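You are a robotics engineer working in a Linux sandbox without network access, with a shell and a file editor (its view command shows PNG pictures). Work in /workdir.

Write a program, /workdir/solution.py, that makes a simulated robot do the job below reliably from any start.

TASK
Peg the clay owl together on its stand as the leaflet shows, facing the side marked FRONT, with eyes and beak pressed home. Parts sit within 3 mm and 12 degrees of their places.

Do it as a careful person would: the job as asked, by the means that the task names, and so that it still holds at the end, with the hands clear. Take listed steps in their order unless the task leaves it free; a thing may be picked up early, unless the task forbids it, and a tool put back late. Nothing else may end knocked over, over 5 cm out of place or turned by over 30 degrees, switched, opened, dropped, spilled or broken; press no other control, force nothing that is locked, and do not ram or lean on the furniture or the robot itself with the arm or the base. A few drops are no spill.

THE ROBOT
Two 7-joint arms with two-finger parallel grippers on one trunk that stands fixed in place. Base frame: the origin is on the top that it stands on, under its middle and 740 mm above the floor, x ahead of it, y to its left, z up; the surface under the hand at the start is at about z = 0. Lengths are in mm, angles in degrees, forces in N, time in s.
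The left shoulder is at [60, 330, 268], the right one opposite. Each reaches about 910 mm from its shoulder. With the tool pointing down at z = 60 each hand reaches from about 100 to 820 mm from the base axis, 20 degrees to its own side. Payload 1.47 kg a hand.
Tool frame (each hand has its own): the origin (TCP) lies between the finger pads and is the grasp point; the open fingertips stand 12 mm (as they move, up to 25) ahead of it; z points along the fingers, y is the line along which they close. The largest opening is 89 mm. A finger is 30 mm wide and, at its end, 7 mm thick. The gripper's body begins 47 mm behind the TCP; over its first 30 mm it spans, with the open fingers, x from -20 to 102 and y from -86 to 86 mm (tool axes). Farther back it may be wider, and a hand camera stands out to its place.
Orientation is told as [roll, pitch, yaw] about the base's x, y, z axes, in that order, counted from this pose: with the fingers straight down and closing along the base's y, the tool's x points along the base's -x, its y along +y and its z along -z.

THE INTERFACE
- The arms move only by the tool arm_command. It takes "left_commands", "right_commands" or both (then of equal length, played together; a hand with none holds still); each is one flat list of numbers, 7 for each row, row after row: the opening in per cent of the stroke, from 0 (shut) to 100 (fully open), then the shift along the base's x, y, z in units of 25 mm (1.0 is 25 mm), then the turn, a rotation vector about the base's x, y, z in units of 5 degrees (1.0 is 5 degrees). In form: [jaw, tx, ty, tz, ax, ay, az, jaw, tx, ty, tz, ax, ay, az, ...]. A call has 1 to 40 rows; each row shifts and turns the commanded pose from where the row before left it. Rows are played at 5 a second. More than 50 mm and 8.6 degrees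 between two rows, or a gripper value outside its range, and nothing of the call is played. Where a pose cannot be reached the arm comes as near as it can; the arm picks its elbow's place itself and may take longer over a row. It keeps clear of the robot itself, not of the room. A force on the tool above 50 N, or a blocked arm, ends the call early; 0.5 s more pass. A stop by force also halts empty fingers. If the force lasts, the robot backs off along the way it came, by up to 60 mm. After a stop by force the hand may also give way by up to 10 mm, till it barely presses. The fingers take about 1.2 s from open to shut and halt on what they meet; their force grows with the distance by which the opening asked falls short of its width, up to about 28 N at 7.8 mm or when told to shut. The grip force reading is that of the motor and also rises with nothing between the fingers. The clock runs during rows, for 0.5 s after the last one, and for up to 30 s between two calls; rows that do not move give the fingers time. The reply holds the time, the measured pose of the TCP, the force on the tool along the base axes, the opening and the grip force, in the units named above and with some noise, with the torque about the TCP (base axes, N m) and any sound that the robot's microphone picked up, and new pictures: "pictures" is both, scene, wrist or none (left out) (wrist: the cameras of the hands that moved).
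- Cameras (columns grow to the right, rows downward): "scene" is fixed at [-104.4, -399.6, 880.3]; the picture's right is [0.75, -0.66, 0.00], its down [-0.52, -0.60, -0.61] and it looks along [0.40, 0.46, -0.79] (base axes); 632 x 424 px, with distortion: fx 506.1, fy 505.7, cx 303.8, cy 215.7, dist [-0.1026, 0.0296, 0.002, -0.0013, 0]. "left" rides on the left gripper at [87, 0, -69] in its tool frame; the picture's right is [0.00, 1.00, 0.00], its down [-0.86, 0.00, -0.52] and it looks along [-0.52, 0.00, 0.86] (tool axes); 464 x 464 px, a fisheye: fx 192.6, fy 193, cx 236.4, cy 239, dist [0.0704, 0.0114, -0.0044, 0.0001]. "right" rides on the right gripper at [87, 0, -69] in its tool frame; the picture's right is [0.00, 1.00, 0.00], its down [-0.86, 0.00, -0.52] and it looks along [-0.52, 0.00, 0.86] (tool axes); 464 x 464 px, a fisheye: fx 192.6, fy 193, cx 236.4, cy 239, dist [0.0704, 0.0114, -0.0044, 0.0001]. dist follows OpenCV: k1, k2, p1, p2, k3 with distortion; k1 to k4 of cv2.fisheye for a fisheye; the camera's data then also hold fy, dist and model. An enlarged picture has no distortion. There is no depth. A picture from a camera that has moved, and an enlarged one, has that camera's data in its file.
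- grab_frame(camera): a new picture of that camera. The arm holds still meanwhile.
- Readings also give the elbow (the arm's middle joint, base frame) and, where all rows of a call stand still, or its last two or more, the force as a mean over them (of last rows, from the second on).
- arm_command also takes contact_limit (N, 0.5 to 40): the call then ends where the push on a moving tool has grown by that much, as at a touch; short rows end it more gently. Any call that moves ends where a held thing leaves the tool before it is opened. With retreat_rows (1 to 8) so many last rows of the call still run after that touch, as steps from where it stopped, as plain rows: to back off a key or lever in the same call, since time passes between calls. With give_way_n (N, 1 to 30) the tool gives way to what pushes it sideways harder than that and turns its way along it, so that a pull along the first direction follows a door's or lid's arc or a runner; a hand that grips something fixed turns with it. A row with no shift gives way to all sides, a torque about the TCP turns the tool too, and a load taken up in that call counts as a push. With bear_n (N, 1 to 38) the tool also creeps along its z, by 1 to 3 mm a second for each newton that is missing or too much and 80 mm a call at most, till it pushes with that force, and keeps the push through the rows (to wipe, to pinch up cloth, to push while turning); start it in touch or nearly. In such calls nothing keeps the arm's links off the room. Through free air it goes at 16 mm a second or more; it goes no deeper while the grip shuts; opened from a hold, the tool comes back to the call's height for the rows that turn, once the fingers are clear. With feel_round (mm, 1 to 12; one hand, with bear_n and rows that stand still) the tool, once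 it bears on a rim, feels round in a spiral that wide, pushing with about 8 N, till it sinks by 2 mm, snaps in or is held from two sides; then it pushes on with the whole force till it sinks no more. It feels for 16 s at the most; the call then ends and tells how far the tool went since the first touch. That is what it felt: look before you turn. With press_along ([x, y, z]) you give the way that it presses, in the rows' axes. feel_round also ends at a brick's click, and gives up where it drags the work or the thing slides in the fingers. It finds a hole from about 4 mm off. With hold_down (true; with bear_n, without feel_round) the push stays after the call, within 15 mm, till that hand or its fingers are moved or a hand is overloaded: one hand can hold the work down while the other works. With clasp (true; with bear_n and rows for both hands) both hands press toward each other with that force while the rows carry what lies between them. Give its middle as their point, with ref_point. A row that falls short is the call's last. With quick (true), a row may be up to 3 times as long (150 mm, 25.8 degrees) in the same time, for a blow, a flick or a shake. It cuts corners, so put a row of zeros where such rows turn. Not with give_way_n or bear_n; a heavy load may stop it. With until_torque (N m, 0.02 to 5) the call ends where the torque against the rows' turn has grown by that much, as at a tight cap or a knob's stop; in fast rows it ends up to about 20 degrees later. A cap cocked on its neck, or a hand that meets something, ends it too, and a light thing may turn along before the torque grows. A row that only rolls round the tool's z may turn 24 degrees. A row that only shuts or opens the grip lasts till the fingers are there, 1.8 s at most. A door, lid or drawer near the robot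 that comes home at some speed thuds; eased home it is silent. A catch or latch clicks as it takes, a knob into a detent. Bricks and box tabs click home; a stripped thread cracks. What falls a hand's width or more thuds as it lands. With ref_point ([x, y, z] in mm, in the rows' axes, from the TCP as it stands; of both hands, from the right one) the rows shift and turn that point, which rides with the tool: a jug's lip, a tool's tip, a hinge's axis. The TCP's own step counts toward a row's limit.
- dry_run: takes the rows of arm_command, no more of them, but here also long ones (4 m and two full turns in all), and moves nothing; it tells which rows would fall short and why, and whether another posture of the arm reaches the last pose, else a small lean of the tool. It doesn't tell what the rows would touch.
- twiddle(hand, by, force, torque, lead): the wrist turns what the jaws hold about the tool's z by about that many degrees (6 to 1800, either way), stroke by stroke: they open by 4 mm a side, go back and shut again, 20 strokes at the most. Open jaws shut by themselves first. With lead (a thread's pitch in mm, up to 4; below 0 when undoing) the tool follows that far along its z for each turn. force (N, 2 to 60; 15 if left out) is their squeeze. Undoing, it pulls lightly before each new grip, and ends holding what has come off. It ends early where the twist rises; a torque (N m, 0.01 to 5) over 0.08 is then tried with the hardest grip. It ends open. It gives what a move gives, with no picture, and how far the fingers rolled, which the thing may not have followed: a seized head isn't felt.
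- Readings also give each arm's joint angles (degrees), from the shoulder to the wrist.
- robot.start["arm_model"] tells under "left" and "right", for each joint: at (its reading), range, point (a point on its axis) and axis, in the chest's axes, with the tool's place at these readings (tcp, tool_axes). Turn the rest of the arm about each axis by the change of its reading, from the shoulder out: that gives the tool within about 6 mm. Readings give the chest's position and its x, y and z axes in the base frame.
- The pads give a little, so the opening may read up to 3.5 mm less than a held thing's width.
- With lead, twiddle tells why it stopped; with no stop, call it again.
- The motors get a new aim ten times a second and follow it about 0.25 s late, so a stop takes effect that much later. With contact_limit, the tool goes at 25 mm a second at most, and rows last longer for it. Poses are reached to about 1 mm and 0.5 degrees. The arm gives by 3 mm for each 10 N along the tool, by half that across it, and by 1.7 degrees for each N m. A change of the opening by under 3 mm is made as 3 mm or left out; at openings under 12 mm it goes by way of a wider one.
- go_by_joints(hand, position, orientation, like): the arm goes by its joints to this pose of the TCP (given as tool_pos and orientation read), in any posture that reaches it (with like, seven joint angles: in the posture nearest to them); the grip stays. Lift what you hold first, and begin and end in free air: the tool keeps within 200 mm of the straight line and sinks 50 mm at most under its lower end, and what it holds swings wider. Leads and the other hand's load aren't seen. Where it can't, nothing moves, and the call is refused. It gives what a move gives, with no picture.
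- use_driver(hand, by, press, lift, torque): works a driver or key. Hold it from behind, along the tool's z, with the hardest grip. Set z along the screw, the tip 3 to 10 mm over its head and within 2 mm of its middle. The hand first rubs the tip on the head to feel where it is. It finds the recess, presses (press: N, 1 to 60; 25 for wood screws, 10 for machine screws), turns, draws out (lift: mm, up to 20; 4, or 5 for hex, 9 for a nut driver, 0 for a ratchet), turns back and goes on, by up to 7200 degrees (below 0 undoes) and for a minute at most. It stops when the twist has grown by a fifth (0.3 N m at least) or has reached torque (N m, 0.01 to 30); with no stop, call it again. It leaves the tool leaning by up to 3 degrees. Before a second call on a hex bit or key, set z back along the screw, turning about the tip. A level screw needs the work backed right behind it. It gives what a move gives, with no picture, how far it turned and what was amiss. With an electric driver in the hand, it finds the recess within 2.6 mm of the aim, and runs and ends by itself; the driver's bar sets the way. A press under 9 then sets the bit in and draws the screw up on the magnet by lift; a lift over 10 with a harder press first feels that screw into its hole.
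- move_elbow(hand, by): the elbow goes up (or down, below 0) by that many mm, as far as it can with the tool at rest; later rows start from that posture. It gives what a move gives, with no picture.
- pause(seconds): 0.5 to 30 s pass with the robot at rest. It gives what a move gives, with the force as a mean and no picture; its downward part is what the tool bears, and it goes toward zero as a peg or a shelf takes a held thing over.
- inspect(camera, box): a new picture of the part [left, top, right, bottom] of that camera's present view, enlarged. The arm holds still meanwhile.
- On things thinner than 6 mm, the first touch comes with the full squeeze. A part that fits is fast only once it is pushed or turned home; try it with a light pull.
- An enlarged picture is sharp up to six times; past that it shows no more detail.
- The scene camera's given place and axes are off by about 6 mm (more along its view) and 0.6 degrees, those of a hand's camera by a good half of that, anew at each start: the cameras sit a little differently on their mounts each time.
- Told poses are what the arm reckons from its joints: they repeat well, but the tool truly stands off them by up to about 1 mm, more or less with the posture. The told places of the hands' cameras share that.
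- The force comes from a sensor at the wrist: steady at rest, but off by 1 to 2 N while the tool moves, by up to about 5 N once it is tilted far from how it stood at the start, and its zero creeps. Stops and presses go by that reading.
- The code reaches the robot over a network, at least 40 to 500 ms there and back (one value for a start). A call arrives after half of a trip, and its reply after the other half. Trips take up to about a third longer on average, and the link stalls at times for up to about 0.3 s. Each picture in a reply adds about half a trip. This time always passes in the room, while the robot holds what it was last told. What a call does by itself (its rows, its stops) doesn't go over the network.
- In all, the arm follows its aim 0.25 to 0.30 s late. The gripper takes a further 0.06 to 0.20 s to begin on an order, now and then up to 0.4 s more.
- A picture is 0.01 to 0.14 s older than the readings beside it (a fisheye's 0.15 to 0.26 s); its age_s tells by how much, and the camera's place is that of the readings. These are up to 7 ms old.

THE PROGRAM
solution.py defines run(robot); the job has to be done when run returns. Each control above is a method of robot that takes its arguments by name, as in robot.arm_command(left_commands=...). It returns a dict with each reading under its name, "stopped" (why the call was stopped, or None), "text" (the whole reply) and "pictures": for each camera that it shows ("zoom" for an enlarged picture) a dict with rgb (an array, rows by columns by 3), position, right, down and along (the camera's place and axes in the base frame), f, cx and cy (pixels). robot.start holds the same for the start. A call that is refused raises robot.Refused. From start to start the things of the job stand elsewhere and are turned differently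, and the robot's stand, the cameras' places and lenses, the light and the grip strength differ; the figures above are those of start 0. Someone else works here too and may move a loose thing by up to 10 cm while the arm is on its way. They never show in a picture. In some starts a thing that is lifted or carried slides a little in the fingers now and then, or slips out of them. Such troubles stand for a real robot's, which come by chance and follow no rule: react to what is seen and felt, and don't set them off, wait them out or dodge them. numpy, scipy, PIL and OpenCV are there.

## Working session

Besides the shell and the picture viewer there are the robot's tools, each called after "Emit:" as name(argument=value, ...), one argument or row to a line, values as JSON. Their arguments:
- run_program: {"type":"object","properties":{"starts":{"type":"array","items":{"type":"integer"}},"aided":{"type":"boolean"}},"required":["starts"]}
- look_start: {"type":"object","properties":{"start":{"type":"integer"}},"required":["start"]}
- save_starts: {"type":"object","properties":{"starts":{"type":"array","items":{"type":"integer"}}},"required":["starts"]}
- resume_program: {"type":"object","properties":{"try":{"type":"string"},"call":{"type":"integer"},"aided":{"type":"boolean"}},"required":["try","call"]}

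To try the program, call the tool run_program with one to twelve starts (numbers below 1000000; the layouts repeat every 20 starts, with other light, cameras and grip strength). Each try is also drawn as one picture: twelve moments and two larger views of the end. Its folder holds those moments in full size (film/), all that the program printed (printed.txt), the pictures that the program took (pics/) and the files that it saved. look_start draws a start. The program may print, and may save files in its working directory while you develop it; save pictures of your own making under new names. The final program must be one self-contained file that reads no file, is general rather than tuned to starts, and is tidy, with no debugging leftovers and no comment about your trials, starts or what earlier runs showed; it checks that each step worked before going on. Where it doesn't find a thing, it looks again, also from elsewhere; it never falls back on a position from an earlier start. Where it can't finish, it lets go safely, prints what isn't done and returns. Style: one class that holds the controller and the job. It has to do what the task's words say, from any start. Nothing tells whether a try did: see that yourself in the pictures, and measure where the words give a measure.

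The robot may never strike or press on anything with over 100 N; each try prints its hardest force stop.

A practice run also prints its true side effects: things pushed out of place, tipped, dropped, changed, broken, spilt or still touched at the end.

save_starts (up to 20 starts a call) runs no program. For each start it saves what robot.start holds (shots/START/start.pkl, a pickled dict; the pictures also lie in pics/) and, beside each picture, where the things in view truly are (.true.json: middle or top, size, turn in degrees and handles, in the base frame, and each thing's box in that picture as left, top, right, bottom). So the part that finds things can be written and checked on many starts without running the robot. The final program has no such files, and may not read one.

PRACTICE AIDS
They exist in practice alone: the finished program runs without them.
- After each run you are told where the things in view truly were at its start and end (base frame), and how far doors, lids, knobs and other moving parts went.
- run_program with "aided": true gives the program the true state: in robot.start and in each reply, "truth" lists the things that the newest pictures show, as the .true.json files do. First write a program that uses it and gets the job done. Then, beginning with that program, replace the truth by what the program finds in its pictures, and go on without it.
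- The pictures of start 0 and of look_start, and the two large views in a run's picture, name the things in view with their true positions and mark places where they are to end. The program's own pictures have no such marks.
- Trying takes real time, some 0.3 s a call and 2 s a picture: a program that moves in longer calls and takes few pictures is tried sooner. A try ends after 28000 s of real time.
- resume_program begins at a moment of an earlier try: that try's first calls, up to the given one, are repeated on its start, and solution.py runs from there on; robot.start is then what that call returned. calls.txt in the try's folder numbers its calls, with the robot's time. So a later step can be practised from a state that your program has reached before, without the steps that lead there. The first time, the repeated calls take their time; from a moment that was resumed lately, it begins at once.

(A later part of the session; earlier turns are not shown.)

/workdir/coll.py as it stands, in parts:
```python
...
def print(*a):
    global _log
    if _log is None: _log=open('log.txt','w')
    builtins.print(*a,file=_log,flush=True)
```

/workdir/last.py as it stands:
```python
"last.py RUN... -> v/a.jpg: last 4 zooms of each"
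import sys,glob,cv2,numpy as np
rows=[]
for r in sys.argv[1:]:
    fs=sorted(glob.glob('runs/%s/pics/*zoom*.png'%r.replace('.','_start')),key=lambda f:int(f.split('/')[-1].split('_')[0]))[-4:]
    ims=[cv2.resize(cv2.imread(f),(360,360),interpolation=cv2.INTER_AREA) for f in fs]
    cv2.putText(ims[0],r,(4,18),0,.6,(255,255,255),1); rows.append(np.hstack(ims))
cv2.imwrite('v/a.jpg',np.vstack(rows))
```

View /workdir/runs/035_start624/film.png

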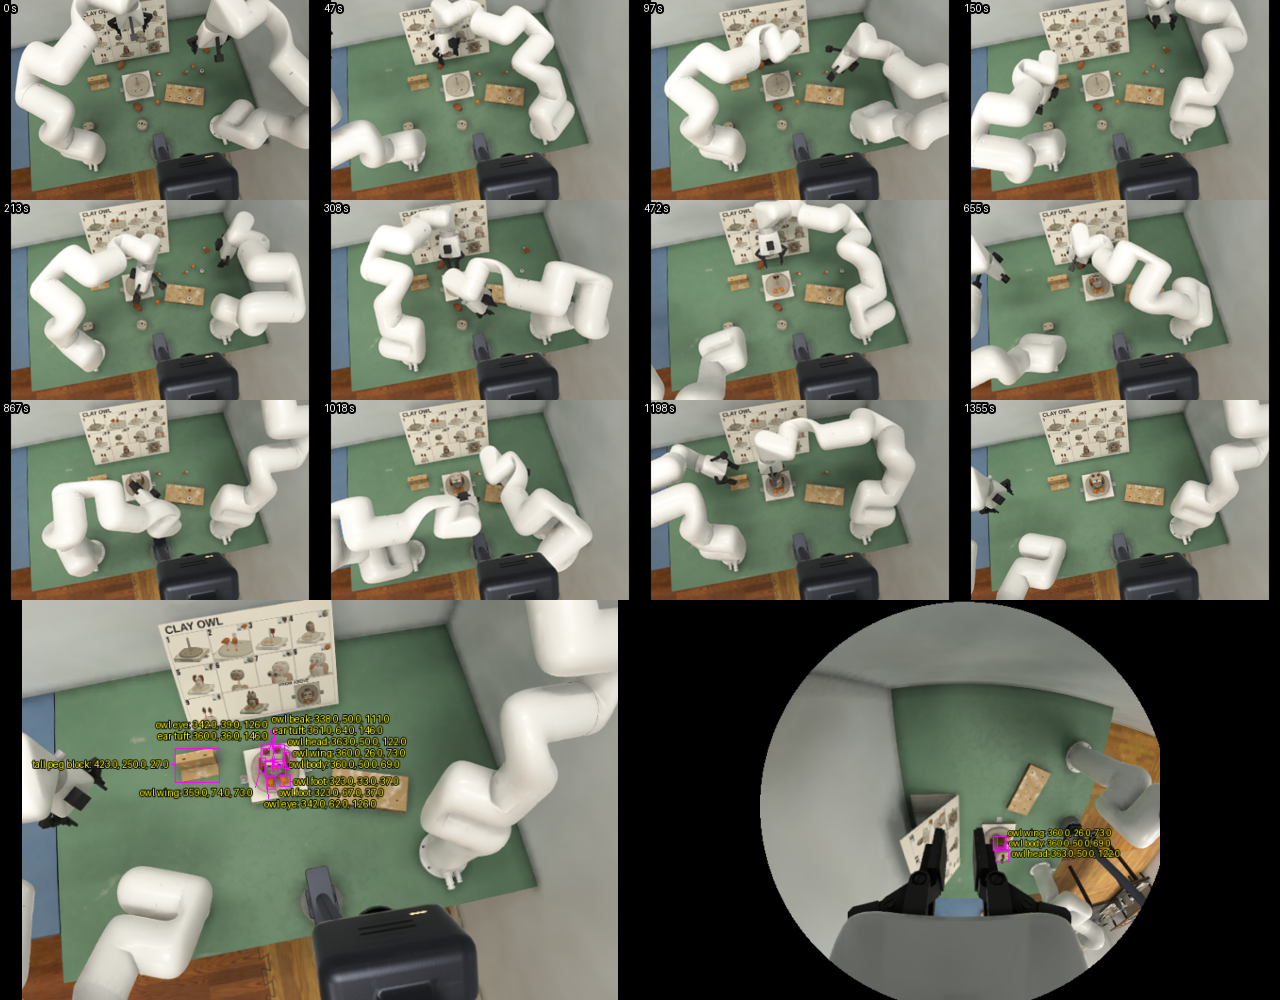

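```bash
cd /workdir; md5sum solution.py runs/035_start620/solution.py; ls runs | tail -2
```

```text
7d601dd54af0bf84a9601a9770c866bc  solution.py
7d601dd54af0bf84a9601a9770c866bc  runs/035_start620/solution.py
035_start625
035_start626
```

Emit:
run_program(
  starts=[627,628,629,630,631,632,633],
)

```text
start 627: the program ran to its end; ended at 1396 s after 647 calls; force stops 0; side effects: none; picture: runs/036_start627/film.png
truly, at the start (base frame, mm): owl body middle [212.0, 156.0, 33.0], turned -12.0 degrees; owl head middle [189.0, 326.0, 20.0], turned -83.0 degrees; ear tuft middle [282.0, -42.0, 6.0], turned -123.0 degrees; owl foot middle [492.0, -137.0, 8.0], turned 31.0 degrees; owl wing middle [439.0, 143.0, 6.0], turned 16.0 degrees; ear tuft middle [473.0, 42.0, 6.0], turned 131.0 degrees; owl foot middle [409.0, 170.0, 12.0], turned 76.0 degrees; owl wing middle [425.0, 362.0, 6.0], turned -51.0 degrees; owl tail middle [216.0, 75.0, 6.0], turned 10.0 degrees; owl eye middle [325.0, -224.0, 21.0], turned -76.0 degrees; owl eye middle [319.0, -371.0, 11.0], turned -125.0 degrees; owl beak middle [371.0, -212.0, 26.0], turned -76.0 degrees; tall peg block middle [423.0, 250.0, 27.0], turned -90.0 degrees; owl leaflet middle [625.0, 36.0, 133.0], turned -92.0 degrees; low peg block middle [341.0, -194.0, 11.0], turned -76.0 degrees
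truly, at the end (base frame, mm): owl body middle [360.0, 50.0, 69.0], turned -89.0 degrees; owl head middle [363.0, 50.0, 122.0], turned -90.0 degrees; ear tuft middle [361.0, 36.0, 146.0], turned -91.0 degrees; owl foot middle [323.0, 33.0, 37.0], turned -71.0 degrees; owl wing middle [360.0, 26.0, 73.0], turned -89.0 degrees; ear tuft middle [360.0, 63.0, 146.0], turned -90.0 degrees; owl foot middle [323.0, 67.0, 37.0], turned -110.0 degrees; owl wing middle [359.0, 74.0, 73.0], turned 90.0 degrees; owl eye middle [342.0, 38.0, 126.0], turned 90.0 degrees; owl eye middle [342.0, 61.0, 126.0], turned 90.0 degrees; owl beak middle [338.0, 50.0, 111.0], turned -90.0 degrees; tall peg block middle [423.0, 250.0, 27.0], turned -90.0 degrees; low peg block middle [341.0, -194.0, 11.0], turned -76.0 degrees
The owl is pegged together.

start 628: the program ran to its end; ended at 1404 s after 630 calls; force stops 0; side effects: none; picture: runs/036_start628/film.png
truly, at the start (base frame, mm): owl body middle [245.0, 190.0, 33.0], turned 179.0 degrees; owl head middle [231.0, 319.0, 20.0], turned -100.0 degrees; ear tuft middle [464.0, -59.0, 6.0], turned 92.0 degrees; owl foot middle [230.0, -12.0, 8.0], turned -159.0 degrees; owl wing middle [442.0, 11.0, 20.0], turned 38.0 degrees; ear tuft middle [343.0, -102.0, 6.0], turned -107.0 degrees; owl foot middle [162.0, 64.0, 8.0], turned -177.0 degrees; owl wing middle [207.0, 84.0, 6.0], turned 101.0 degrees; owl tail middle [444.0, -121.0, 6.0], turned 26.0 degrees; owl eye middle [217.0, -198.0, 21.0], turned -83.0 degrees; owl eye middle [173.0, -366.0, 11.0], turned 17.0 degrees; owl beak middle [264.0, -192.0, 26.0], turned -83.0 degrees; low peg block middle [236.0, -170.0, 11.0], turned -83.0 degrees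; tall peg block middle [423.0, 250.0, 27.0], turned -90.0 degrees; owl leaflet middle [623.0, 76.0, 133.0], turned -92.0 degrees
truly, at the end (base frame, mm): owl body middle [360.0, 50.0, 69.0], turned -90.0 degrees; owl head middle [363.0, 50.0, 122.0], turned -90.0 degrees; ear tuft middle [361.0, 37.0, 146.0], turned -90.0 degrees; owl foot middle [323.0, 67.0, 37.0], turned -110.0 degrees; owl wing middle [360.0, 73.0, 73.0], turned 90.0 degrees; ear tuft middle [360.0, 63.0, 146.0], turned 90.0 degrees; owl foot middle [323.0, 33.0, 37.0], turned -71.0 degrees; owl wing middle [360.0, 26.0, 73.0], turned -92.0 degrees; owl tail middle [394.0, 50.0, 46.0], turned -90.0 degrees; owl eye middle [342.0, 62.0, 126.0], turned -90.0 degrees; owl eye middle [342.0, 38.0, 126.0], turned -90.0 degrees; owl beak middle [338.0, 50.0, 111.0], turned -90.0 degrees; tall peg block middle [423.0, 250.0, 27.0], turned -90.0 degrees; owl leaflet middle [623.0, 76.0, 133.0], turned -92.0 degrees; low peg block middle [236.0, -170.0, 11.0], turned -83.0 degrees
The owl is pegged together.

start 629: the program ran to its end; ended at 1415 s after 583 calls; force stops 0; side effects: none; picture: runs/036_start629/film.png
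truly, at the start (base frame, mm): owl body middle [223.0, 57.0, 33.0], turned -96.0 degrees; owl head middle [268.0, 372.0, 20.0], turned -69.0 degrees; ear tuft middle [482.0, 127.0, 6.0], turned 62.0 degrees; owl foot middle [238.0, -347.0, 8.0], turned -177.0 degrees; owl wing middle [211.0, 172.0, 6.0], turned -58.0 degrees; ear tuft middle [134.0, 14.0, 6.0], turned 170.0 degrees; owl foot middle [447.0, -123.0, 8.0], turned -13.0 degrees; owl wing middle [248.0, -42.0, 6.0], turned 145.0 degrees; owl tail middle [177.0, -103.0, 6.0], turned 94.0 degrees; owl eye middle [318.0, -225.0, 21.0], turned -90.0 degrees; owl eye middle [318.0, -275.0, 21.0], turned -90.0 degrees; owl beak middle [365.0, -225.0, 26.0], turned -90.0 degrees; owl leaflet middle [625.0, 60.0, 133.0], turned -90.0 degrees; low peg block middle [340.0, -200.0, 11.0], turned -90.0 degrees; tall peg block middle [423.0, 250.0, 27.0], turned -90.0 degrees
truly, at the end (base frame, mm): owl body middle [360.0, 50.0, 69.0], turned -90.0 degrees; owl head middle [363.0, 50.0, 122.0], turned -90.0 degrees; ear tuft middle [361.0, 64.0, 146.0], turned -90.0 degrees; owl foot middle [322.0, 33.0, 37.0], turned -70.0 degrees; owl wing middle [359.0, 26.0, 73.0], turned -92.0 degrees; ear tuft middle [360.0, 37.0, 146.0], turned -90.0 degrees; owl foot middle [322.0, 67.0, 37.0], turned -110.0 degrees; owl wing middle [360.0, 73.0, 73.0], turned 90.0 degrees; owl tail middle [394.0, 50.0, 46.0], turned -90.0 degrees; owl eye middle [342.0, 62.0, 126.0], turned 90.0 degrees; owl eye middle [342.0, 38.0, 126.0], turned -90.0 degrees; owl beak middle [338.0, 50.0, 111.0], turned 90.0 degrees; tall peg block middle [423.0, 250.0, 27.0], turned -90.0 degrees; owl leaflet middle [625.0, 60.0, 133.0], turned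 -90.0 degrees
The owl is pegged together.

start 630: the program ran to its end; ended at 1844 s after 822 calls; force stops 0; side effects: none; picture: runs/036_start630/film.png
truly, at the start (base frame, mm): owl body middle [106.0, -15.0, 33.0], turned 35.0 degrees; owl head middle [269.0, 302.0, 20.0], turned -103.0 degrees; ear tuft middle [293.0, 88.0, 8.0], turned -88.0 degrees; owl foot middle [408.0, -68.0, 12.0], turned 104.0 degrees; owl wing middle [399.0, 91.0, 8.0], turned 71.0 degrees; ear tuft middle [63.0, -148.0, 6.0], turned 175.0 degrees; owl foot middle [428.0, 0.0, 8.0], turned 152.0 degrees; owl wing middle [181.0, 216.0, 6.0], turned 155.0 degrees; owl tail middle [190.0, -130.0, 6.0], turned 46.0 degrees; owl eye middle [306.0, -245.0, 21.0], turned -78.0 degrees; owl eye middle [241.0, -403.0, 11.0], turned 177.0 degrees; owl beak middle [352.0, -236.0, 26.0], turned -78.0 degrees; owl leaflet middle [569.0, -34.0, 133.0], turned -94.0 degrees; tall peg block middle [373.0, 200.0, 27.0], turned -90.0 degrees; low peg block middle [323.0, -216.0, 11.0], turned -78.0 degrees
truly, at the end (base frame, mm): owl body middle [310.0, 0.0, 69.0], turned -91.0 degrees; owl head middle [313.0, 0.0, 122.0], turned -89.0 degrees; ear tuft middle [311.0, -14.0, 146.0], turned -89.0 degrees; owl foot middle [272.0, 17.0, 37.0], turned -110.0 degrees; owl wing middle [310.0, -24.0, 73.0], turned -91.0 degrees; ear tuft middle [310.0, 13.0, 146.0], turned 92.0 degrees; owl foot middle [272.0, -17.0, 37.0], turned -70.0 degrees; owl wing middle [311.0, 23.0, 73.0], turned 89.0 degrees; owl tail middle [344.0, 0.0, 46.0], turned -90.0 degrees; owl eye middle [292.0, -12.0, 126.0], turned -89.0 degrees; owl eye middle [292.0, 11.0, 126.0], turned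 91.0 degrees; owl beak middle [288.0, -1.0, 111.0], turned -89.0 degrees; tall peg block middle [373.0, 200.0, 27.0], turned -90.0 degrees; low peg block middle [323.0, -216.0, 11.0], turned -78.0 degrees
The owl is pegged together.

start 631: the program ran to its end; ended at 1406 s after 645 calls; force stops 0; side effects: none; picture: runs/036_start631/film.png
truly, at the start (base frame, mm): owl body middle [322.0, 345.0, 33.0], turned -175.0 degrees; owl head middle [197.0, 283.0, 20.0], turned -91.0 degrees; ear tuft middle [279.0, -381.0, 6.0], turned -71.0 degrees; owl foot middle [495.0, -300.0, 8.0], turned 67.0 degrees; owl wing middle [419.0, 46.0, 14.0], turned 120.0 degrees; ear tuft middle [139.0, -36.0, 6.0], turned 33.0 degrees; owl foot middle [382.0, -260.0, 8.0], turned 56.0 degrees; owl wing middle [92.0, 214.0, 6.0], turned 11.0 degrees; owl tail middle [156.0, 53.0, 6.0], turned -30.0 degrees; owl eye middle [213.0, -231.0, 21.0], turned -97.0 degrees; owl eye middle [207.0, -280.0, 21.0], turned -97.0 degrees; owl beak middle [260.0, -236.0, 26.0], turned -97.0 degrees; low peg block middle [238.0, -209.0, 11.0], turned -97.0 degrees; owl leaflet middle [574.0, 74.0, 133.0], turned -93.0 degrees; tall peg block middle [373.0, 200.0, 27.0], turned -90.0 degrees
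truly, at the end (base frame, mm): owl body middle [310.0, 0.0, 69.0], turned -90.0 degrees; owl head middle [313.0, 0.0, 122.0], turned -89.0 degrees; ear tuft middle [310.0, -13.0, 146.0], turned 93.0 degrees; owl foot middle [273.0, -17.0, 37.0], turned -70.0 degrees; owl wing middle [310.0, 24.0, 73.0], turned 90.0 degrees; ear tuft middle [310.0, 13.0, 146.0], turned -88.0 degrees; owl foot middle [273.0, 17.0, 37.0], turned -110.0 degrees; owl wing middle [310.0, -23.0, 73.0], turned -90.0 degrees; owl tail middle [344.0, 0.0, 46.0], turned -89.0 degrees; owl eye middle [291.0, 11.0, 126.0], turned -89.0 degrees; owl eye middle [292.0, -12.0, 126.0], turned -89.0 degrees; owl beak middle [287.0, -1.0, 111.0], turned -89.0 degrees; tall peg block middle [373.0, 200.0, 27.0], turned -90.0 degrees; low peg block middle [238.0, -208.0, 11.0], turned -97.0 degrees; owl leaflet middle [574.0, 74.0, 133.0], turned -93.0 degrees
The owl is pegged together.

start 632: the program ran to its end; ended at 1415 s after 649 calls; force stops 0; side effects: none; picture: runs/036_start632/film.png
truly, at the start (base frame, mm): owl body middle [233.0, 240.0, 33.0], turned -155.0 degrees; owl head middle [339.0, 280.0, 20.0], turned -90.0 degrees; ear tuft middle [216.0, -157.0, 6.0], turned -137.0 degrees; owl foot middle [426.0, -17.0, 8.0], turned -179.0 degrees; owl wing middle [399.0, 420.0, 6.0], turned 10.0 degrees; ear tuft middle [333.0, -10.0, 6.0], turned 175.0 degrees; owl foot middle [230.0, 126.0, 8.0], turned -126.0 degrees; owl wing middle [469.0, 104.0, 8.0], turned 108.0 degrees; owl tail middle [442.0, -102.0, 6.0], turned 167.0 degrees; owl eye middle [312.0, -178.0, 21.0], turned -91.0 degrees; owl eye middle [311.0, -228.0, 21.0], turned -91.0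 degrees; owl beak middle [359.0, -179.0, 26.0], turned -91.0 degrees; low peg block middle [335.0, -153.0, 11.0], turned -91.0 degrees; tall peg block middle [423.0, 300.0, 27.0], turned -90.0 degrees; owl leaflet middle [605.0, 177.0, 133.0], turned -94.0 degrees
truly, at the end (base frame, mm): owl body middle [360.0, 100.0, 69.0], turned -90.0 degrees; owl head middle [363.0, 100.0, 122.0], turned -89.0 degrees; ear tuft middle [361.0, 86.0, 146.0], turned -89.0 degrees; owl foot middle [322.0, 117.0, 37.0], turned -110.0 degrees; owl wing middle [360.0, 123.0, 73.0], turned 90.0 degrees; ear tuft middle [360.0, 113.0, 146.0], turned -89.0 degrees; owl foot middle [323.0, 83.0, 37.0], turned -70.0 degrees; owl wing middle [360.0, 76.0, 73.0], turned -90.0 degrees; owl tail middle [394.0, 100.0, 46.0], turned -89.0 degrees; owl eye middle [342.0, 88.0, 126.0], turned -89.0 degrees; owl eye middle [342.0, 111.0, 126.0], turned 91.0 degrees; owl beak middle [338.0, 99.0, 111.0], turned -89.0 degrees; low peg block middle [334.0, -154.0, 11.0], turned -91.0 degrees; tall peg block middle [423.0, 300.0, 27.0], turned -90.0 degrees; owl leaflet middle [605.0, 177.0, 133.0], turned -94.0 degrees
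The owl is pegged together.

start 633: the program ran to its end; ended at 1402 s after 690 calls; force stops 0; side effects: none; picture: runs/036_start633/film.png
truly, at the start (base frame, mm): owl body middle [192.0, 62.0, 33.0], turned -82.0 degrees; owl head middle [290.0, 246.0, 20.0], turned -68.0 degrees; ear tuft middle [366.0, -97.0, 6.0], turned 13.0 degrees; owl foot middle [270.0, -333.0, 8.0], turned 107.0 degrees; owl wing middle [221.0, 220.0, 6.0], turned -172.0 degrees; ear tuft middle [252.0, 49.0, 6.0], turned 158.0 degrees; owl foot middle [460.0, 156.0, 8.0], turned -122.0 degrees; owl wing middle [584.0, 306.0, 6.0], turned -123.0 degrees; owl tail middle [498.0, -234.0, 6.0], turned 117.0 degrees; owl eye middle [261.0, -185.0, 21.0], turned -92.0 degrees; owl eye middle [377.0, -343.0, 11.0], turned 133.0 degrees; owl beak middle [308.0, -187.0, 26.0], turned -92.0 degrees; low peg block middle [284.0, -161.0, 11.0], turned -92.0 degrees; owl leaflet middle [608.0, 40.0, 133.0], turned -88.0 degrees; tall peg block middle [423.0, 250.0, 27.0], turned -90.0 degrees
truly, at the end (base frame, mm): owl body middle [360.0, 50.0, 69.0], turned -90.0 degrees; owl head middle [363.0, 50.0, 122.0], turned -90.0 degrees; ear tuft middle [361.0, 37.0, 146.0], turned 90.0 degrees; owl foot middle [322.0, 67.0, 37.0], turned -110.0 degrees; owl wing middle [360.0, 73.0, 73.0], turned 91.0 degrees; ear tuft middle [360.0, 64.0, 146.0], turned -89.0 degrees; owl foot middle [323.0, 33.0, 37.0], turned -70.0 degrees; owl wing middle [360.0, 26.0, 73.0], turned -90.0 degrees; owl tail middle [394.0, 50.0, 46.0], turned 89.0 degrees; owl eye middle [342.0, 39.0, 126.0], turned -90.0 degrees; owl eye middle [342.0, 62.0, 126.0], turned 90.0 degrees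; owl beak middle [338.0, 50.0, 111.0], turned 90.0 degrees; low peg block middle [284.0, -161.0, 11.0], turned -92.0 degrees
The owl is pegged together.
```

```bash
cd /workdir; md5sum solution.py; ls runs | tail -2
```

```text
7d601dd54af0bf84a9601a9770c866bc  solution.py
036_start632
036_start633
```

Emit:
run_program(
  starts=[634,635,636,637,638,639],
)

```text
start 634: the program ran to its end; ended at 1411 s after 645 calls; force stops 0; side effects: none; picture: runs/037_start634/film.png
truly, at the start (base frame, mm): owl body middle [163.0, 187.0, 33.0], turned 109.0 degrees; owl head middle [282.0, 424.0, 20.0], turned -117.0 degrees; ear tuft middle [216.0, 57.0, 6.0], turned 57.0 degrees; owl foot middle [381.0, -141.0, 8.0], turned -66.0 degrees; owl wing middle [373.0, 19.0, 20.0], turned -120.0 degrees; ear tuft middle [424.0, 6.0, 6.0], turned -28.0 degrees; owl foot middle [125.0, 35.0, 12.0], turned -57.0 degrees; owl wing middle [367.0, 422.0, 6.0], turned -118.0 degrees; owl tail middle [334.0, -347.0, 6.0], turned 70.0 degrees; owl eye middle [184.0, -120.0, 21.0], turned -58.0 degrees; owl eye middle [224.0, -283.0, 11.0], turned -79.0 degrees; owl beak middle [223.0, -94.0, 26.0], turned -58.0 degrees; owl leaflet middle [578.0, 114.0, 133.0], turned -89.0 degrees; low peg block middle [189.0, -87.0, 11.0], turned -58.0 degrees; tall peg block middle [373.0, 300.0, 27.0], turned -90.0 degrees
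truly, at the end (base frame, mm): owl body middle [310.0, 100.0, 69.0], turned -90.0 degrees; owl head middle [312.0, 100.0, 122.0], turned -90.0 degrees; ear tuft middle [310.0, 87.0, 146.0], turned -91.0 degrees; owl foot middle [272.0, 117.0, 37.0], turned -110.0 degrees; owl wing middle [310.0, 123.0, 73.0], turned 90.0 degrees; ear tuft middle [310.0, 114.0, 146.0], turned 90.0 degrees; owl foot middle [272.0, 83.0, 37.0], turned -70.0 degrees; owl wing middle [310.0, 76.0, 73.0], turned -90.0 degrees; owl tail middle [344.0, 100.0, 46.0], turned 90.0 degrees; owl eye middle [292.0, 88.0, 126.0], turned -90.0 degrees; owl eye middle [292.0, 112.0, 126.0], turned 90.0 degrees; owl beak middle [287.0, 100.0, 111.0], turned -90.0 degrees
The owl is pegged together.

start 635: the program ran to its end; ended at 1356 s after 654 calls; force stops 0; side effects: none; picture: runs/037_start635/film.png
truly, at the start (base frame, mm): owl body middle [215.0, 118.0, 33.0], turned -31.0 degrees; owl head middle [220.0, 224.0, 20.0], turned -87.0 degrees; ear tuft middle [443.0, 166.0, 6.0], turned -112.0 degrees; owl foot middle [154.0, -49.0, 8.0], turned 46.0 degrees; owl wing middle [469.0, 47.0, 14.0], turned -145.0 degrees; ear tuft middle [472.0, -147.0, 6.0], turned -31.0 degrees; owl foot middle [417.0, -79.0, 8.0], turned 127.0 degrees; owl wing middle [229.0, 24.0, 6.0], turned -102.0 degrees; owl tail middle [181.0, -189.0, 6.0], turned 59.0 degrees; owl eye middle [324.0, -244.0, 21.0], turned -91.0 degrees; owl eye middle [323.0, -294.0, 21.0], turned -91.0 degrees; owl beak middle [371.0, -245.0, 26.0], turned -91.0 degrees; tall peg block middle [423.0, 250.0, 27.0], turned -90.0 degrees; owl leaflet middle [626.0, 105.0, 133.0], turned -93.0 degrees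; low peg block middle [346.0, -219.0, 11.0], turned -91.0 degrees
truly, at the end (base frame, mm): owl body middle [360.0, 50.0, 69.0], turned -90.0 degrees; owl head middle [362.0, 50.0, 122.0], turned -90.0 degrees; ear tuft middle [359.0, 36.0, 146.0], turned 90.0 degrees; owl foot middle [322.0, 67.0, 37.0], turned -110.0 degrees; owl wing middle [360.0, 26.0, 73.0], turned -90.0 degrees; ear tuft middle [360.0, 63.0, 146.0], turned -91.0 degrees; owl foot middle [323.0, 33.0, 37.0], turned -70.0 degrees; owl wing middle [360.0, 73.0, 73.0], turned 90.0 degrees; owl tail middle [394.0, 50.0, 46.0], turned 90.0 degrees; owl eye middle [341.0, 38.0, 126.0], turned 90.0 degrees; owl eye middle [341.0, 62.0, 126.0], turned 90.0 degrees; owl beak middle [337.0, 50.0, 111.0], turned -90.0 degrees; tall peg block middle [423.0, 250.0, 27.0], turned -90.0 degrees; low peg block middle [346.0, -220.0, 11.0], turned -91.0 degrees; owl leaflet middle [626.0, 105.0, 133.0], turned -93.0 degrees
The owl is pegged together.

start 636: the program ran to its end; ended at 1760 s after 777 calls; force stops 0; side effects: none; picture: runs/037_start636/film.png
truly, at the start (base frame, mm): owl body middle [173.0, 83.0, 33.0], turned -6.0 degrees; owl head middle [259.0, 184.0, 20.0], turned -96.0 degrees; ear tuft middle [502.0, -327.0, 6.0], turned 137.0 degrees; owl foot middle [439.0, -365.0, 24.0], turned 27.0 degrees; owl wing middle [178.0, -36.0, 6.0], turned 44.0 degrees; ear tuft middle [175.0, -84.0, 6.0], turned 70.0 degrees; owl foot middle [495.0, -63.0, 8.0], turned 66.0 degrees; owl wing middle [327.0, 270.0, 6.0], turned 157.0 degrees; owl tail middle [124.0, -201.0, 6.0], turned -44.0 degrees; owl eye middle [394.0, -332.0, 21.0], turned -63.0 degrees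; owl eye middle [439.0, -440.0, 11.0], turned 94.0 degrees; owl beak middle [435.0, -310.0, 26.0], turned -63.0 degrees; low peg block middle [402.0, -299.0, 11.0], turned -63.0 degrees; tall peg block middle [423.0, 150.0, 27.0], turned -90.0 degrees
truly, at the end (base frame, mm): owl body middle [360.0, -50.0, 69.0], turned -90.0 degrees; owl head middle [363.0, -50.0, 122.0], turned -90.0 degrees; ear tuft middle [360.0, -63.0, 146.0], turned -89.0 degrees; owl foot middle [322.0, -33.0, 37.0], turned -110.0 degrees; owl wing middle [359.0, -74.0, 73.0], turned -90.0 degrees; ear tuft middle [360.0, -37.0, 146.0], turned 90.0 degrees; owl foot middle [323.0, -67.0, 37.0], turned -71.0 degrees; owl wing middle [360.0, -26.0, 73.0], turned 90.0 degrees; owl tail middle [394.0, -50.0, 46.0], turned -90.0 degrees; owl eye middle [342.0, -38.0, 126.0], turned -90.0 degrees; owl eye middle [342.0, -62.0, 126.0], turned -90.0 degrees; owl beak middle [338.0, -50.0, 111.0], turned 90.0 degrees; low peg block middle [402.0, -299.0, 11.0], turned -62.0 degrees; owl leaflet middle [628.0, -118.0, 133.0], turned -90.0 degrees; tall peg block middle [423.0, 150.0, 27.0], turned -90.0 degrees
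The owl is pegged together.

start 637: the program ran to its end; ended at 1434 s after 674 calls; force stops 0; side effects: none; picture: runs/037_start637/film.png
truly, at the start (base frame, mm): owl body middle [190.0, 217.0, 33.0], turned 18.0 degrees; owl head middle [231.0, 341.0, 20.0], turned -95.0 degrees; ear tuft middle [156.0, 134.0, 6.0], turned 59.0 degrees; owl foot middle [316.0, -106.0, 12.0], turned -138.0 degrees; owl wing middle [74.0, 127.0, 6.0], turned -44.0 degrees; ear tuft middle [109.0, -175.0, 6.0], turned 71.0 degrees; owl foot middle [383.0, -138.0, 8.0], turned -86.0 degrees; owl wing middle [102.0, 189.0, 6.0], turned -177.0 degrees; owl tail middle [305.0, -205.0, 6.0], turned -125.0 degrees; owl eye middle [200.0, -209.0, 21.0], turned -85.0 degrees; owl eye middle [205.0, -259.0, 21.0], turned -85.0 degrees; owl beak middle [247.0, -205.0, 26.0], turned -85.0 degrees; owl leaflet middle [483.0, 133.0, 133.0], turned -91.0 degrees; tall peg block middle [323.0, 250.0, 27.0], turned -90.0 degrees; low peg block middle [220.0, -182.0, 11.0], turned -85.0 degrees
truly, at the end (base frame, mm): owl body middle [260.0, 50.0, 69.0], turned -90.0 degrees; owl head middle [263.0, 50.0, 122.0], turned -90.0 degrees; ear tuft middle [260.0, 36.0, 146.0], turned -89.0 degrees; owl foot middle [223.0, 33.0, 37.0], turned -70.0 degrees; owl wing middle [260.0, 73.0, 73.0], turned 90.0 degrees; ear tuft middle [260.0, 63.0, 146.0], turned 89.0 degrees; owl foot middle [222.0, 67.0, 37.0], turned -110.0 degrees; owl wing middle [260.0, 26.0, 73.0], turned -91.0 degrees; owl tail middle [294.0, 50.0, 46.0], turned -90.0 degrees; owl eye middle [242.0, 38.0, 126.0], turned 90.0 degrees; owl eye middle [242.0, 62.0, 126.0], turned 90.0 degrees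; owl beak middle [238.0, 50.0, 111.0], turned -90.0 degrees; low peg block middle [220.0, -182.0, 11.0], turned -85.0 degrees
The owl is pegged together.

start 638: the program ran to its end; ended at 1418 s after 644 calls; force stops 0; side effects: none; picture: runs/037_start638/film.png
truly, at the start (base frame, mm): owl body middle [80.0, 96.0, 33.0], turned 83.0 degrees; owl head middle [252.0, 245.0, 20.0], turned -96.0 degrees; ear tuft middle [252.0, 41.0, 6.0], turned -158.0 degrees; owl foot middle [498.0, 82.0, 8.0], turned 43.0 degrees; owl wing middle [236.0, 93.0, 6.0], turned 176.0 degrees; ear tuft middle [228.0, -309.0, 6.0], turned 109.0 degrees; owl foot middle [241.0, -387.0, 8.0], turned -47.0 degrees; owl wing middle [317.0, 220.0, 6.0], turned 31.0 degrees; owl tail middle [414.0, -314.0, 6.0], turned 147.0 degrees; owl eye middle [287.0, -200.0, 21.0], turned -58.0 degrees; owl eye middle [314.0, -242.0, 21.0], turned -58.0 degrees; owl beak middle [327.0, -175.0, 26.0], turned -58.0 degrees; low peg block middle [293.0, -167.0, 11.0], turned -58.0 degrees; owl leaflet middle [629.0, 50.0, 133.0], turned -90.0 degrees; tall peg block middle [423.0, 250.0, 27.0], turned -90.0 degrees
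truly, at the end (base frame, mm): owl body middle [360.0, 50.0, 69.0], turned -90.0 degrees; owl head middle [363.0, 50.0, 122.0], turned -90.0 degrees; ear tuft middle [360.0, 37.0, 146.0], turned 89.0 degrees; owl foot middle [323.0, 67.0, 37.0], turned -110.0 degrees; owl wing middle [360.0, 74.0, 73.0], turned 90.0 degrees; ear tuft middle [360.0, 64.0, 146.0], turned -90.0 degrees; owl foot middle [323.0, 33.0, 37.0], turned -71.0 degrees; owl wing middle [359.0, 26.0, 73.0], turned -92.0 degrees; owl tail middle [394.0, 50.0, 46.0], turned -90.0 degrees; owl eye middle [342.0, 62.0, 126.0], turned 90.0 degrees; owl eye middle [342.0, 38.0, 126.0], turned 90.0 degrees; owl beak middle [338.0, 50.0, 111.0], turned 90.0 degrees; tall peg block middle [423.0, 250.0, 27.0], turned -90.0 degrees; low peg block middle [292.0, -167.0, 11.0], turned -58.0 degrees
The owl is pegged together.

start 639: the program ran to its end; ended at 1563 s after 659 calls; force stops 0; side effects: none; picture: runs/037_start639/film.png
truly, at the start (base frame, mm): owl body middle [157.0, -47.0, 33.0], turned 72.0 degrees; owl head middle [168.0, 120.0, 20.0], turned -109.0 degrees; ear tuft middle [427.0, -255.0, 6.0], turned -146.0 degrees; owl foot middle [362.0, -176.0, 8.0], turned 37.0 degrees; owl wing middle [124.0, 55.0, 6.0], turned -41.0 degrees; ear tuft middle [319.0, -438.0, 6.0], turned -10.0 degrees; owl foot middle [54.0, -201.0, 8.0], turned 92.0 degrees; owl wing middle [223.0, 76.0, 6.0], turned -24.0 degrees; owl tail middle [62.0, -102.0, 6.0], turned -139.0 degrees; owl eye middle [226.0, -286.0, 21.0], turned -93.0 degrees; owl eye middle [227.0, -449.0, 11.0], turned 87.0 degrees; owl beak middle [273.0, -289.0, 26.0], turned -93.0 degrees; owl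 leaflet middle [550.0, 4.0, 133.0], turned -87.0 degrees; low peg block middle [249.0, -262.0, 11.0], turned -93.0 degrees; tall peg block middle [373.0, 150.0, 27.0], turned -90.0 degrees
truly, at the end (base frame, mm): owl body middle [310.0, -50.0, 69.0], turned -91.0 degrees; owl head middle [312.0, -50.0, 122.0], turned -90.0 degrees; ear tuft middle [310.0, -37.0, 146.0], turned 90.0 degrees; owl foot middle [272.0, -33.0, 37.0], turned -110.0 degrees; owl wing middle [309.0, -73.0, 73.0], turned -93.0 degrees; ear tuft middle [310.0, -63.0, 146.0], turned -90.0 degrees; owl foot middle [272.0, -67.0, 37.0], turned -70.0 degrees; owl wing middle [310.0, -26.0, 73.0], turned 89.0 degrees; owl tail middle [344.0, -50.0, 46.0], turned -90.0 degrees; owl eye middle [292.0, -62.0, 126.0], turned -90.0 degrees; owl eye middle [292.0, -38.0, 126.0], turned 90.0 degrees; owl beak middle [287.0, -50.0, 111.0], turned 90.0 degrees; low peg block middle [250.0, -262.0, 11.0], turned -93.0 degrees; tall peg block middle [373.0, 150.0, 27.0], turned -90.0 degrees; folded yellow shirt middle [228.0, 815.0, 31.0], turned -89.0 degrees
The owl is pegged together.
```

```bash
cd /workdir; python3 last.py 036.627; cp v/a.jpg v/b.jpg; cat > bursts.py <<'E'
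import glob
B={}
for r in sorted(glob.glob('runs/03[567]_*')):
    g=[int(l.split()[0]) for l in open(r+'/calls.txt') if 'grab_frame' in l]
    groups=[]
    for n in g:
        if groups and n-groups[-1][-1]<=4: groups[-1].append(n)
        else: groups.append([n])
    B[r]=[x[0] for x in groups if len(x)>=3 and x[0]>40]
    print(r[-3:],B[r],open(r+'/printed.txt').read().strip()[:60])
E
python3 bursts.py
```

```text
620 [157, 208] The owl is pegged together.
621 [146] The owl is pegged together.
622 [151] The owl is pegged together.
623 [146, 205, 352, 387] The owl is pegged together.
624 [] The owl is pegged together.
625 [87, 120, 217, 256] The owl is pegged together.
626 [156, 277, 317, 355] The owl is pegged together.
627 [159] The owl is pegged together.
628 [486] The owl is pegged together.
629 [] The owl is pegged together.
630 [169, 215, 405, 439, 715, 752] The owl is pegged together.
631 [304] The owl is pegged together.
632 [148, 536] The owl is pegged together.
633 [152, 204] The owl is pegged together.
634 [] The owl is pegged together.
635 [145] The owl is pegged together.
636 [186, 254, 706] The owl is pegged together.
637 [191] The owl is pegged together.
638 [108, 177] The owl is pegged together.
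639 [142] The owl is pegged together.
```

View /workdir/v/b.jpg

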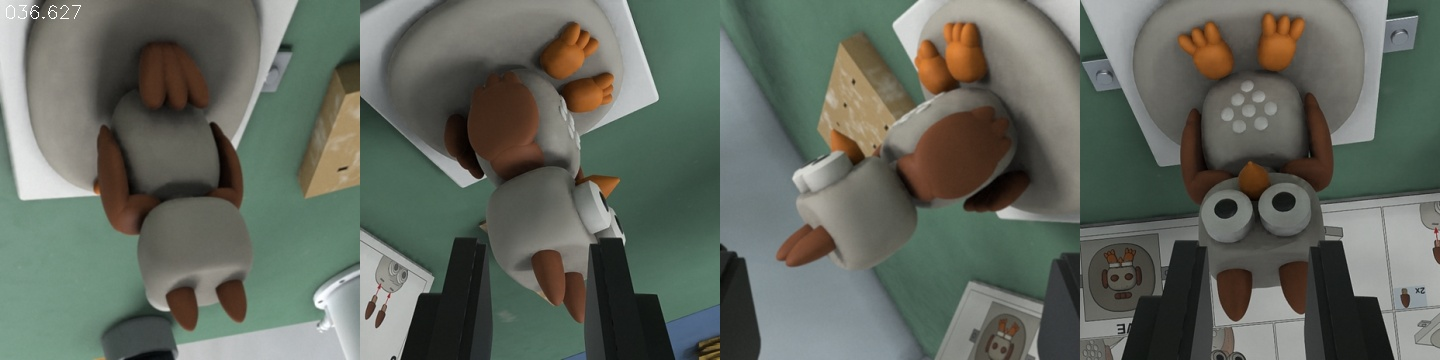

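```bash
cd /workdir; cat > bursts2.py <<'E'
import io,contextlib,cv2,numpy as np
with contextlib.redirect_stdout(io.StringIO()): from bursts import *
ims=[]
for r,bs in B.items():
    C=[l.split()[3][0] for l in open(r+'/calls.txt') if l.split()[0].isdigit()]
    zs={int(f.split('/')[-1].split('_')[0]):f for f in glob.glob(r+'/pics/*zoom*.png')}
    for b in bs:
        print(r[-3:],b,''.join(C[b-32:b]).replace('a','.'))
        im=cv2.resize(cv2.imread(zs[max(k for k in zs if k<b)]),(200,200),interpolation=cv2.INTER_AREA)
        cv2.putText(im,'%s c%d'%(r[-3:],b),(3,14),0,.5,(0,255,255),1); ims.append(im)
while len(ims)%8: ims.append(ims[0]*0)
cv2.imwrite('v/a.jpg',np.vstack([np.hstack(ims[i:i+8]) for i in range(0,len(ims),8)]))
E
python3 bursts2.py
```

```text
620 157 ii.....ii...dg.ip....i.d.......g
620 208 dg.ip....i.d...ii......d.......g
621 146 i.....ii....dg.ip....i.d.......g
622 151 ii.....ii...dg.ip....i.d.......g
623 146 ii.....ii..dg.ip....i..d.......g
623 205 ....ii.i...ii.....ii....dg.i...g
623 352 i.i....ii.....ii.....d..g......g
623 387 g.g.g.i.i..dg.ip....i..d.......g
625 87 .i.i.i.i.i.i.i.i.i.i.i.i.i.i.i.g
625 120 .g.g.g.i.ii.i.i.......dg.ip....g
625 217 ........ii..dg.ip....i.d.......g
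625 256 g.iiii.i...dg.ip....i..d.......g
626 156 i.....ii...dg.ip....i..d.......g
626 277 ...ii.i.ii.....ii...dg.ip....p.g
626 317 g.i.i.i...dg.ip....i...d.......g
626 355 .g.i.i..dg.ip....i.....d.......g
627 159 .ii.....ii..dg.ip....i.d.......g
628 486 .....ii...dg.ip....i.......p...g
630 169 i.....ii....dg.ip....i.d.......g
630 215 dg.ip....i.d....ii.....d.......g
630 405 ...ii.i.ii.....ii.....dg.ip....g
630 439 .g.g.g.i.i..dg.ip....i.d.......g
630 715 ..ii.i...ii.....ii...d..g......g
630 752 g.g.i.i....dg.ip....i..d.......g
631 304 .....i.i.......d..g............g
632 148 .ii.....ii..dg.ip....i.d.......g
632 536 ...ii.i.ii.......ii.....dg.i...g
633 152 i.....ii...dg.ip....i..d.......g
633 204 .ip....i..d...ii......d........g
635 145 ........ii..dg.ip....i.d.......g
636 186 .....................i.d.......g
636 254 ii.....ii...dg.ip....i.d.......g
636 706 .....ii..dg.ip....i..d.........g
637 191 .d....ii.i.ii.....ii....dg.i...g
638 108 .i.i.i.i...dg.ip....i..d.......g
638 177 i.....ii....dg.ip....i.d.......g
639 142 .ii.....i.i.........d..g.......g
```

View /workdir/v/a.jpg

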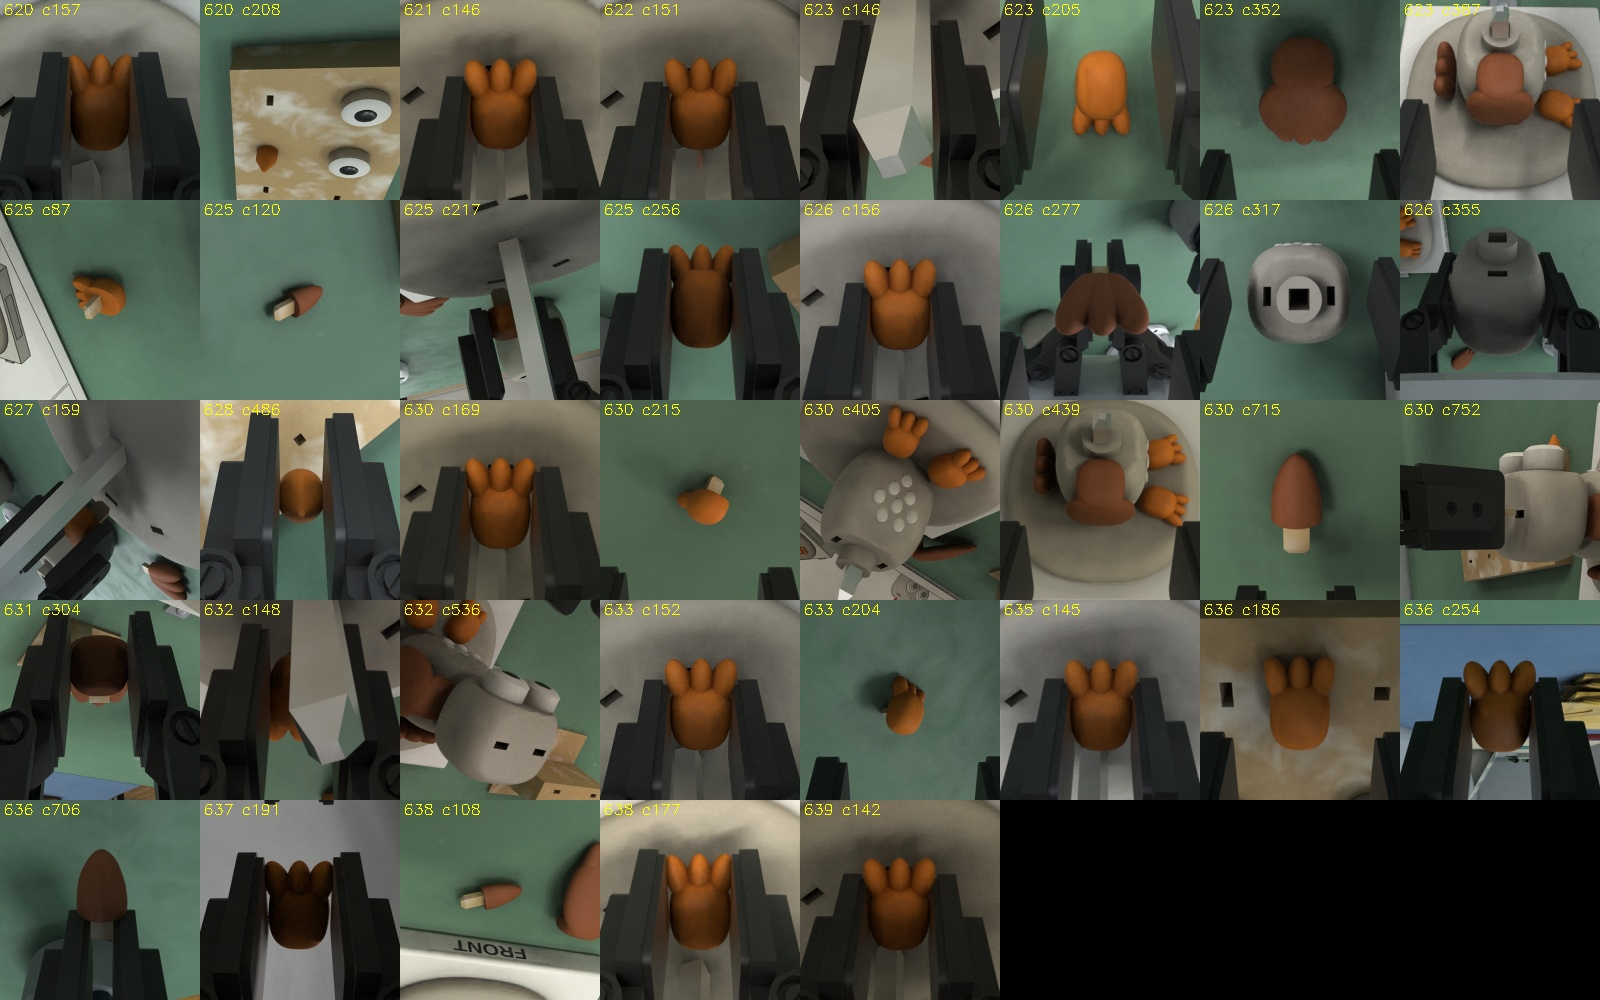

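```bash
cd /workdir; grep -n "pause\|self.load(" solution.py | cut -c1-130; python3 - <<'E'
import glob,cv2,numpy as np
rows=[]
for s,b in ((625,120),(626,277),(628,486),(630,405),(623,205),(632,536),(637,191)):
    r=glob.glob('runs/03[567]_start%d'%s)[0]
    calls=[int(l.split()[0]) for l in open(r+'/calls.txt') if 'inspect' in l or 'grab_frame' in l]
    fs=[f for f in sorted(glob.glob(r+'/pics/*.png'),key=lambda f:int(f.split('/')[-1].split('_')[0])) if not f.split('/')[-1].startswith('000')]
    print(s,len(calls),len(fs))
    m=list(zip(calls,fs)); pick=[x for x in m if x[0]<b][-2:]+[x for x in m if x[0]>=b][:1]+[x for x in m if x[0]>b and 'zoom' in x[1]][:1]
    ims=[]
    for c,f in pick:
        im=cv2.resize(cv2.imread(f),(200,200),interpolation=cv2.INTER_AREA); cv2.putText(im,'%d c%d'%(s,c),(3,14),0,.5,(0,255,255),1); ims.append(im)
    rows.append(np.hstack(ims))
rows.append(rows[0]*0)
cv2.imwrite('v/a.jpg',np.hstack([np.vstack(rows[:4]),np.vstack(rows[4:])]))
E
sed -n 464,488p runs/036_start628/calls.txt | tr '\n' ';'
```

```text
1379:        self.reply = self.robot.pause(seconds=1.5) if "left the tool" in str(reply["stopped"]) else reply
1416:        self.note(self.robot.pause(seconds=1))
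2255:            load = self.load(hand) - tare
2287:            tare = self.load(hand)
625 225 225
626 239 239
628 203 203
630 251 251
623 220 220
632 211 211
637 209 209
464 1024.5 s arm_command;465 1024.7 s dry_run;466 1024.9 s grab_frame;467 1029.6 s arm_command;468 1029.8 s inspect;469 1031.6 s pause;470 1034.7 s arm_command;471 1036.7 s arm_command;472 1038.2 s arm_command;473 1039.9 s arm_command;474 1040.1 s inspect;475 1042.2 s arm_command;476 1049.9 s arm_command;477 1054.3 s arm_command;478 1056.5 s arm_command;479 1065.4 s arm_command;480 1075.7 s arm_command;481 1079.7 s arm_command;482 1081.9 s pause;483 1083.4 s arm_command;484 1085.5 s arm_command;485 1091.2 s arm_command;486 1091.4 s grab_frame;487 1094.0 s arm_command;488 1094.1 s grab_frame;
```

View /workdir/v/a.jpg

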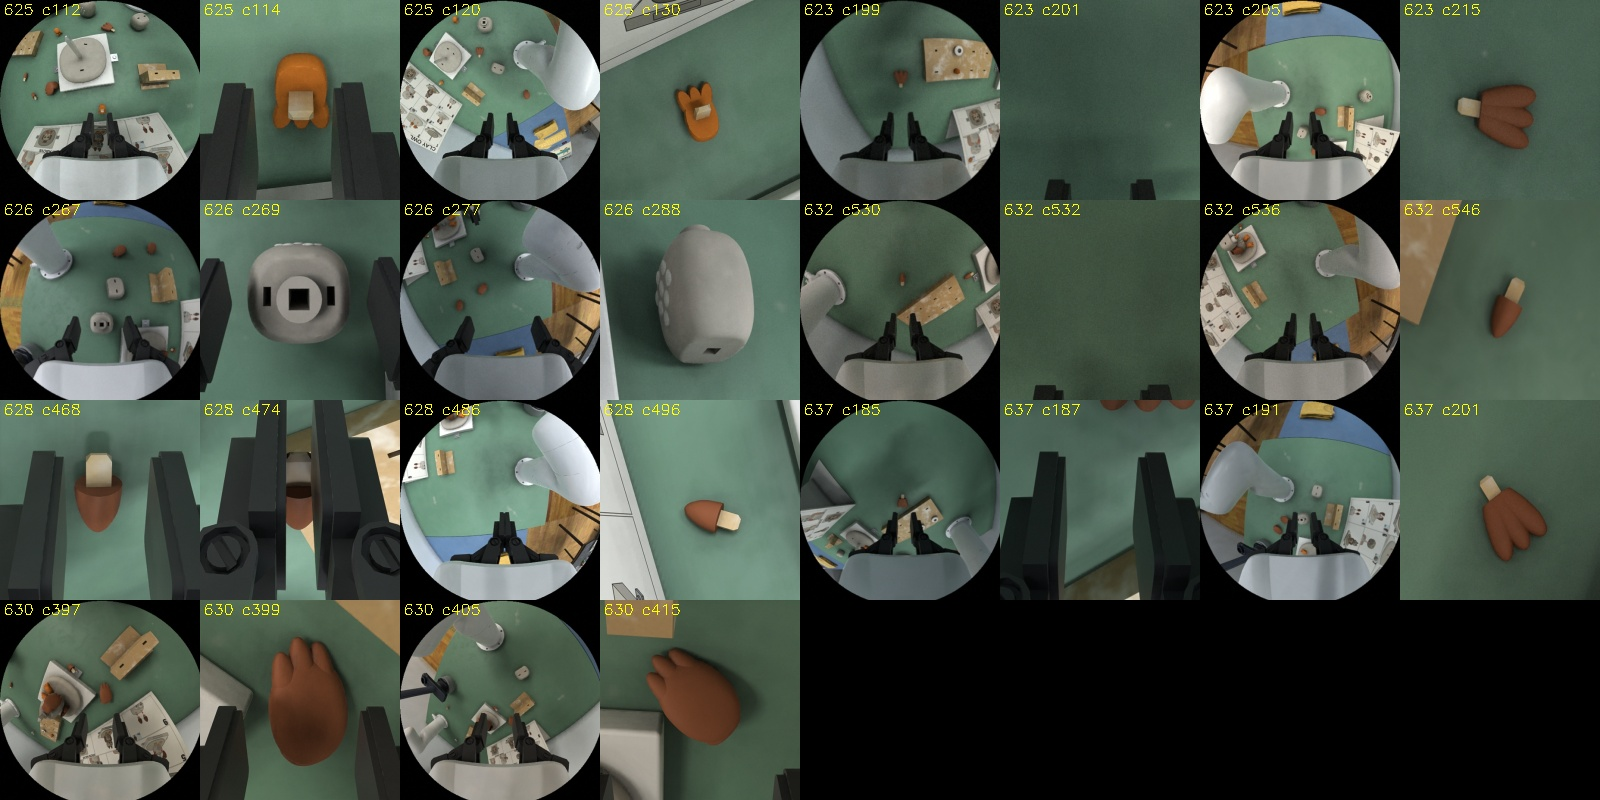

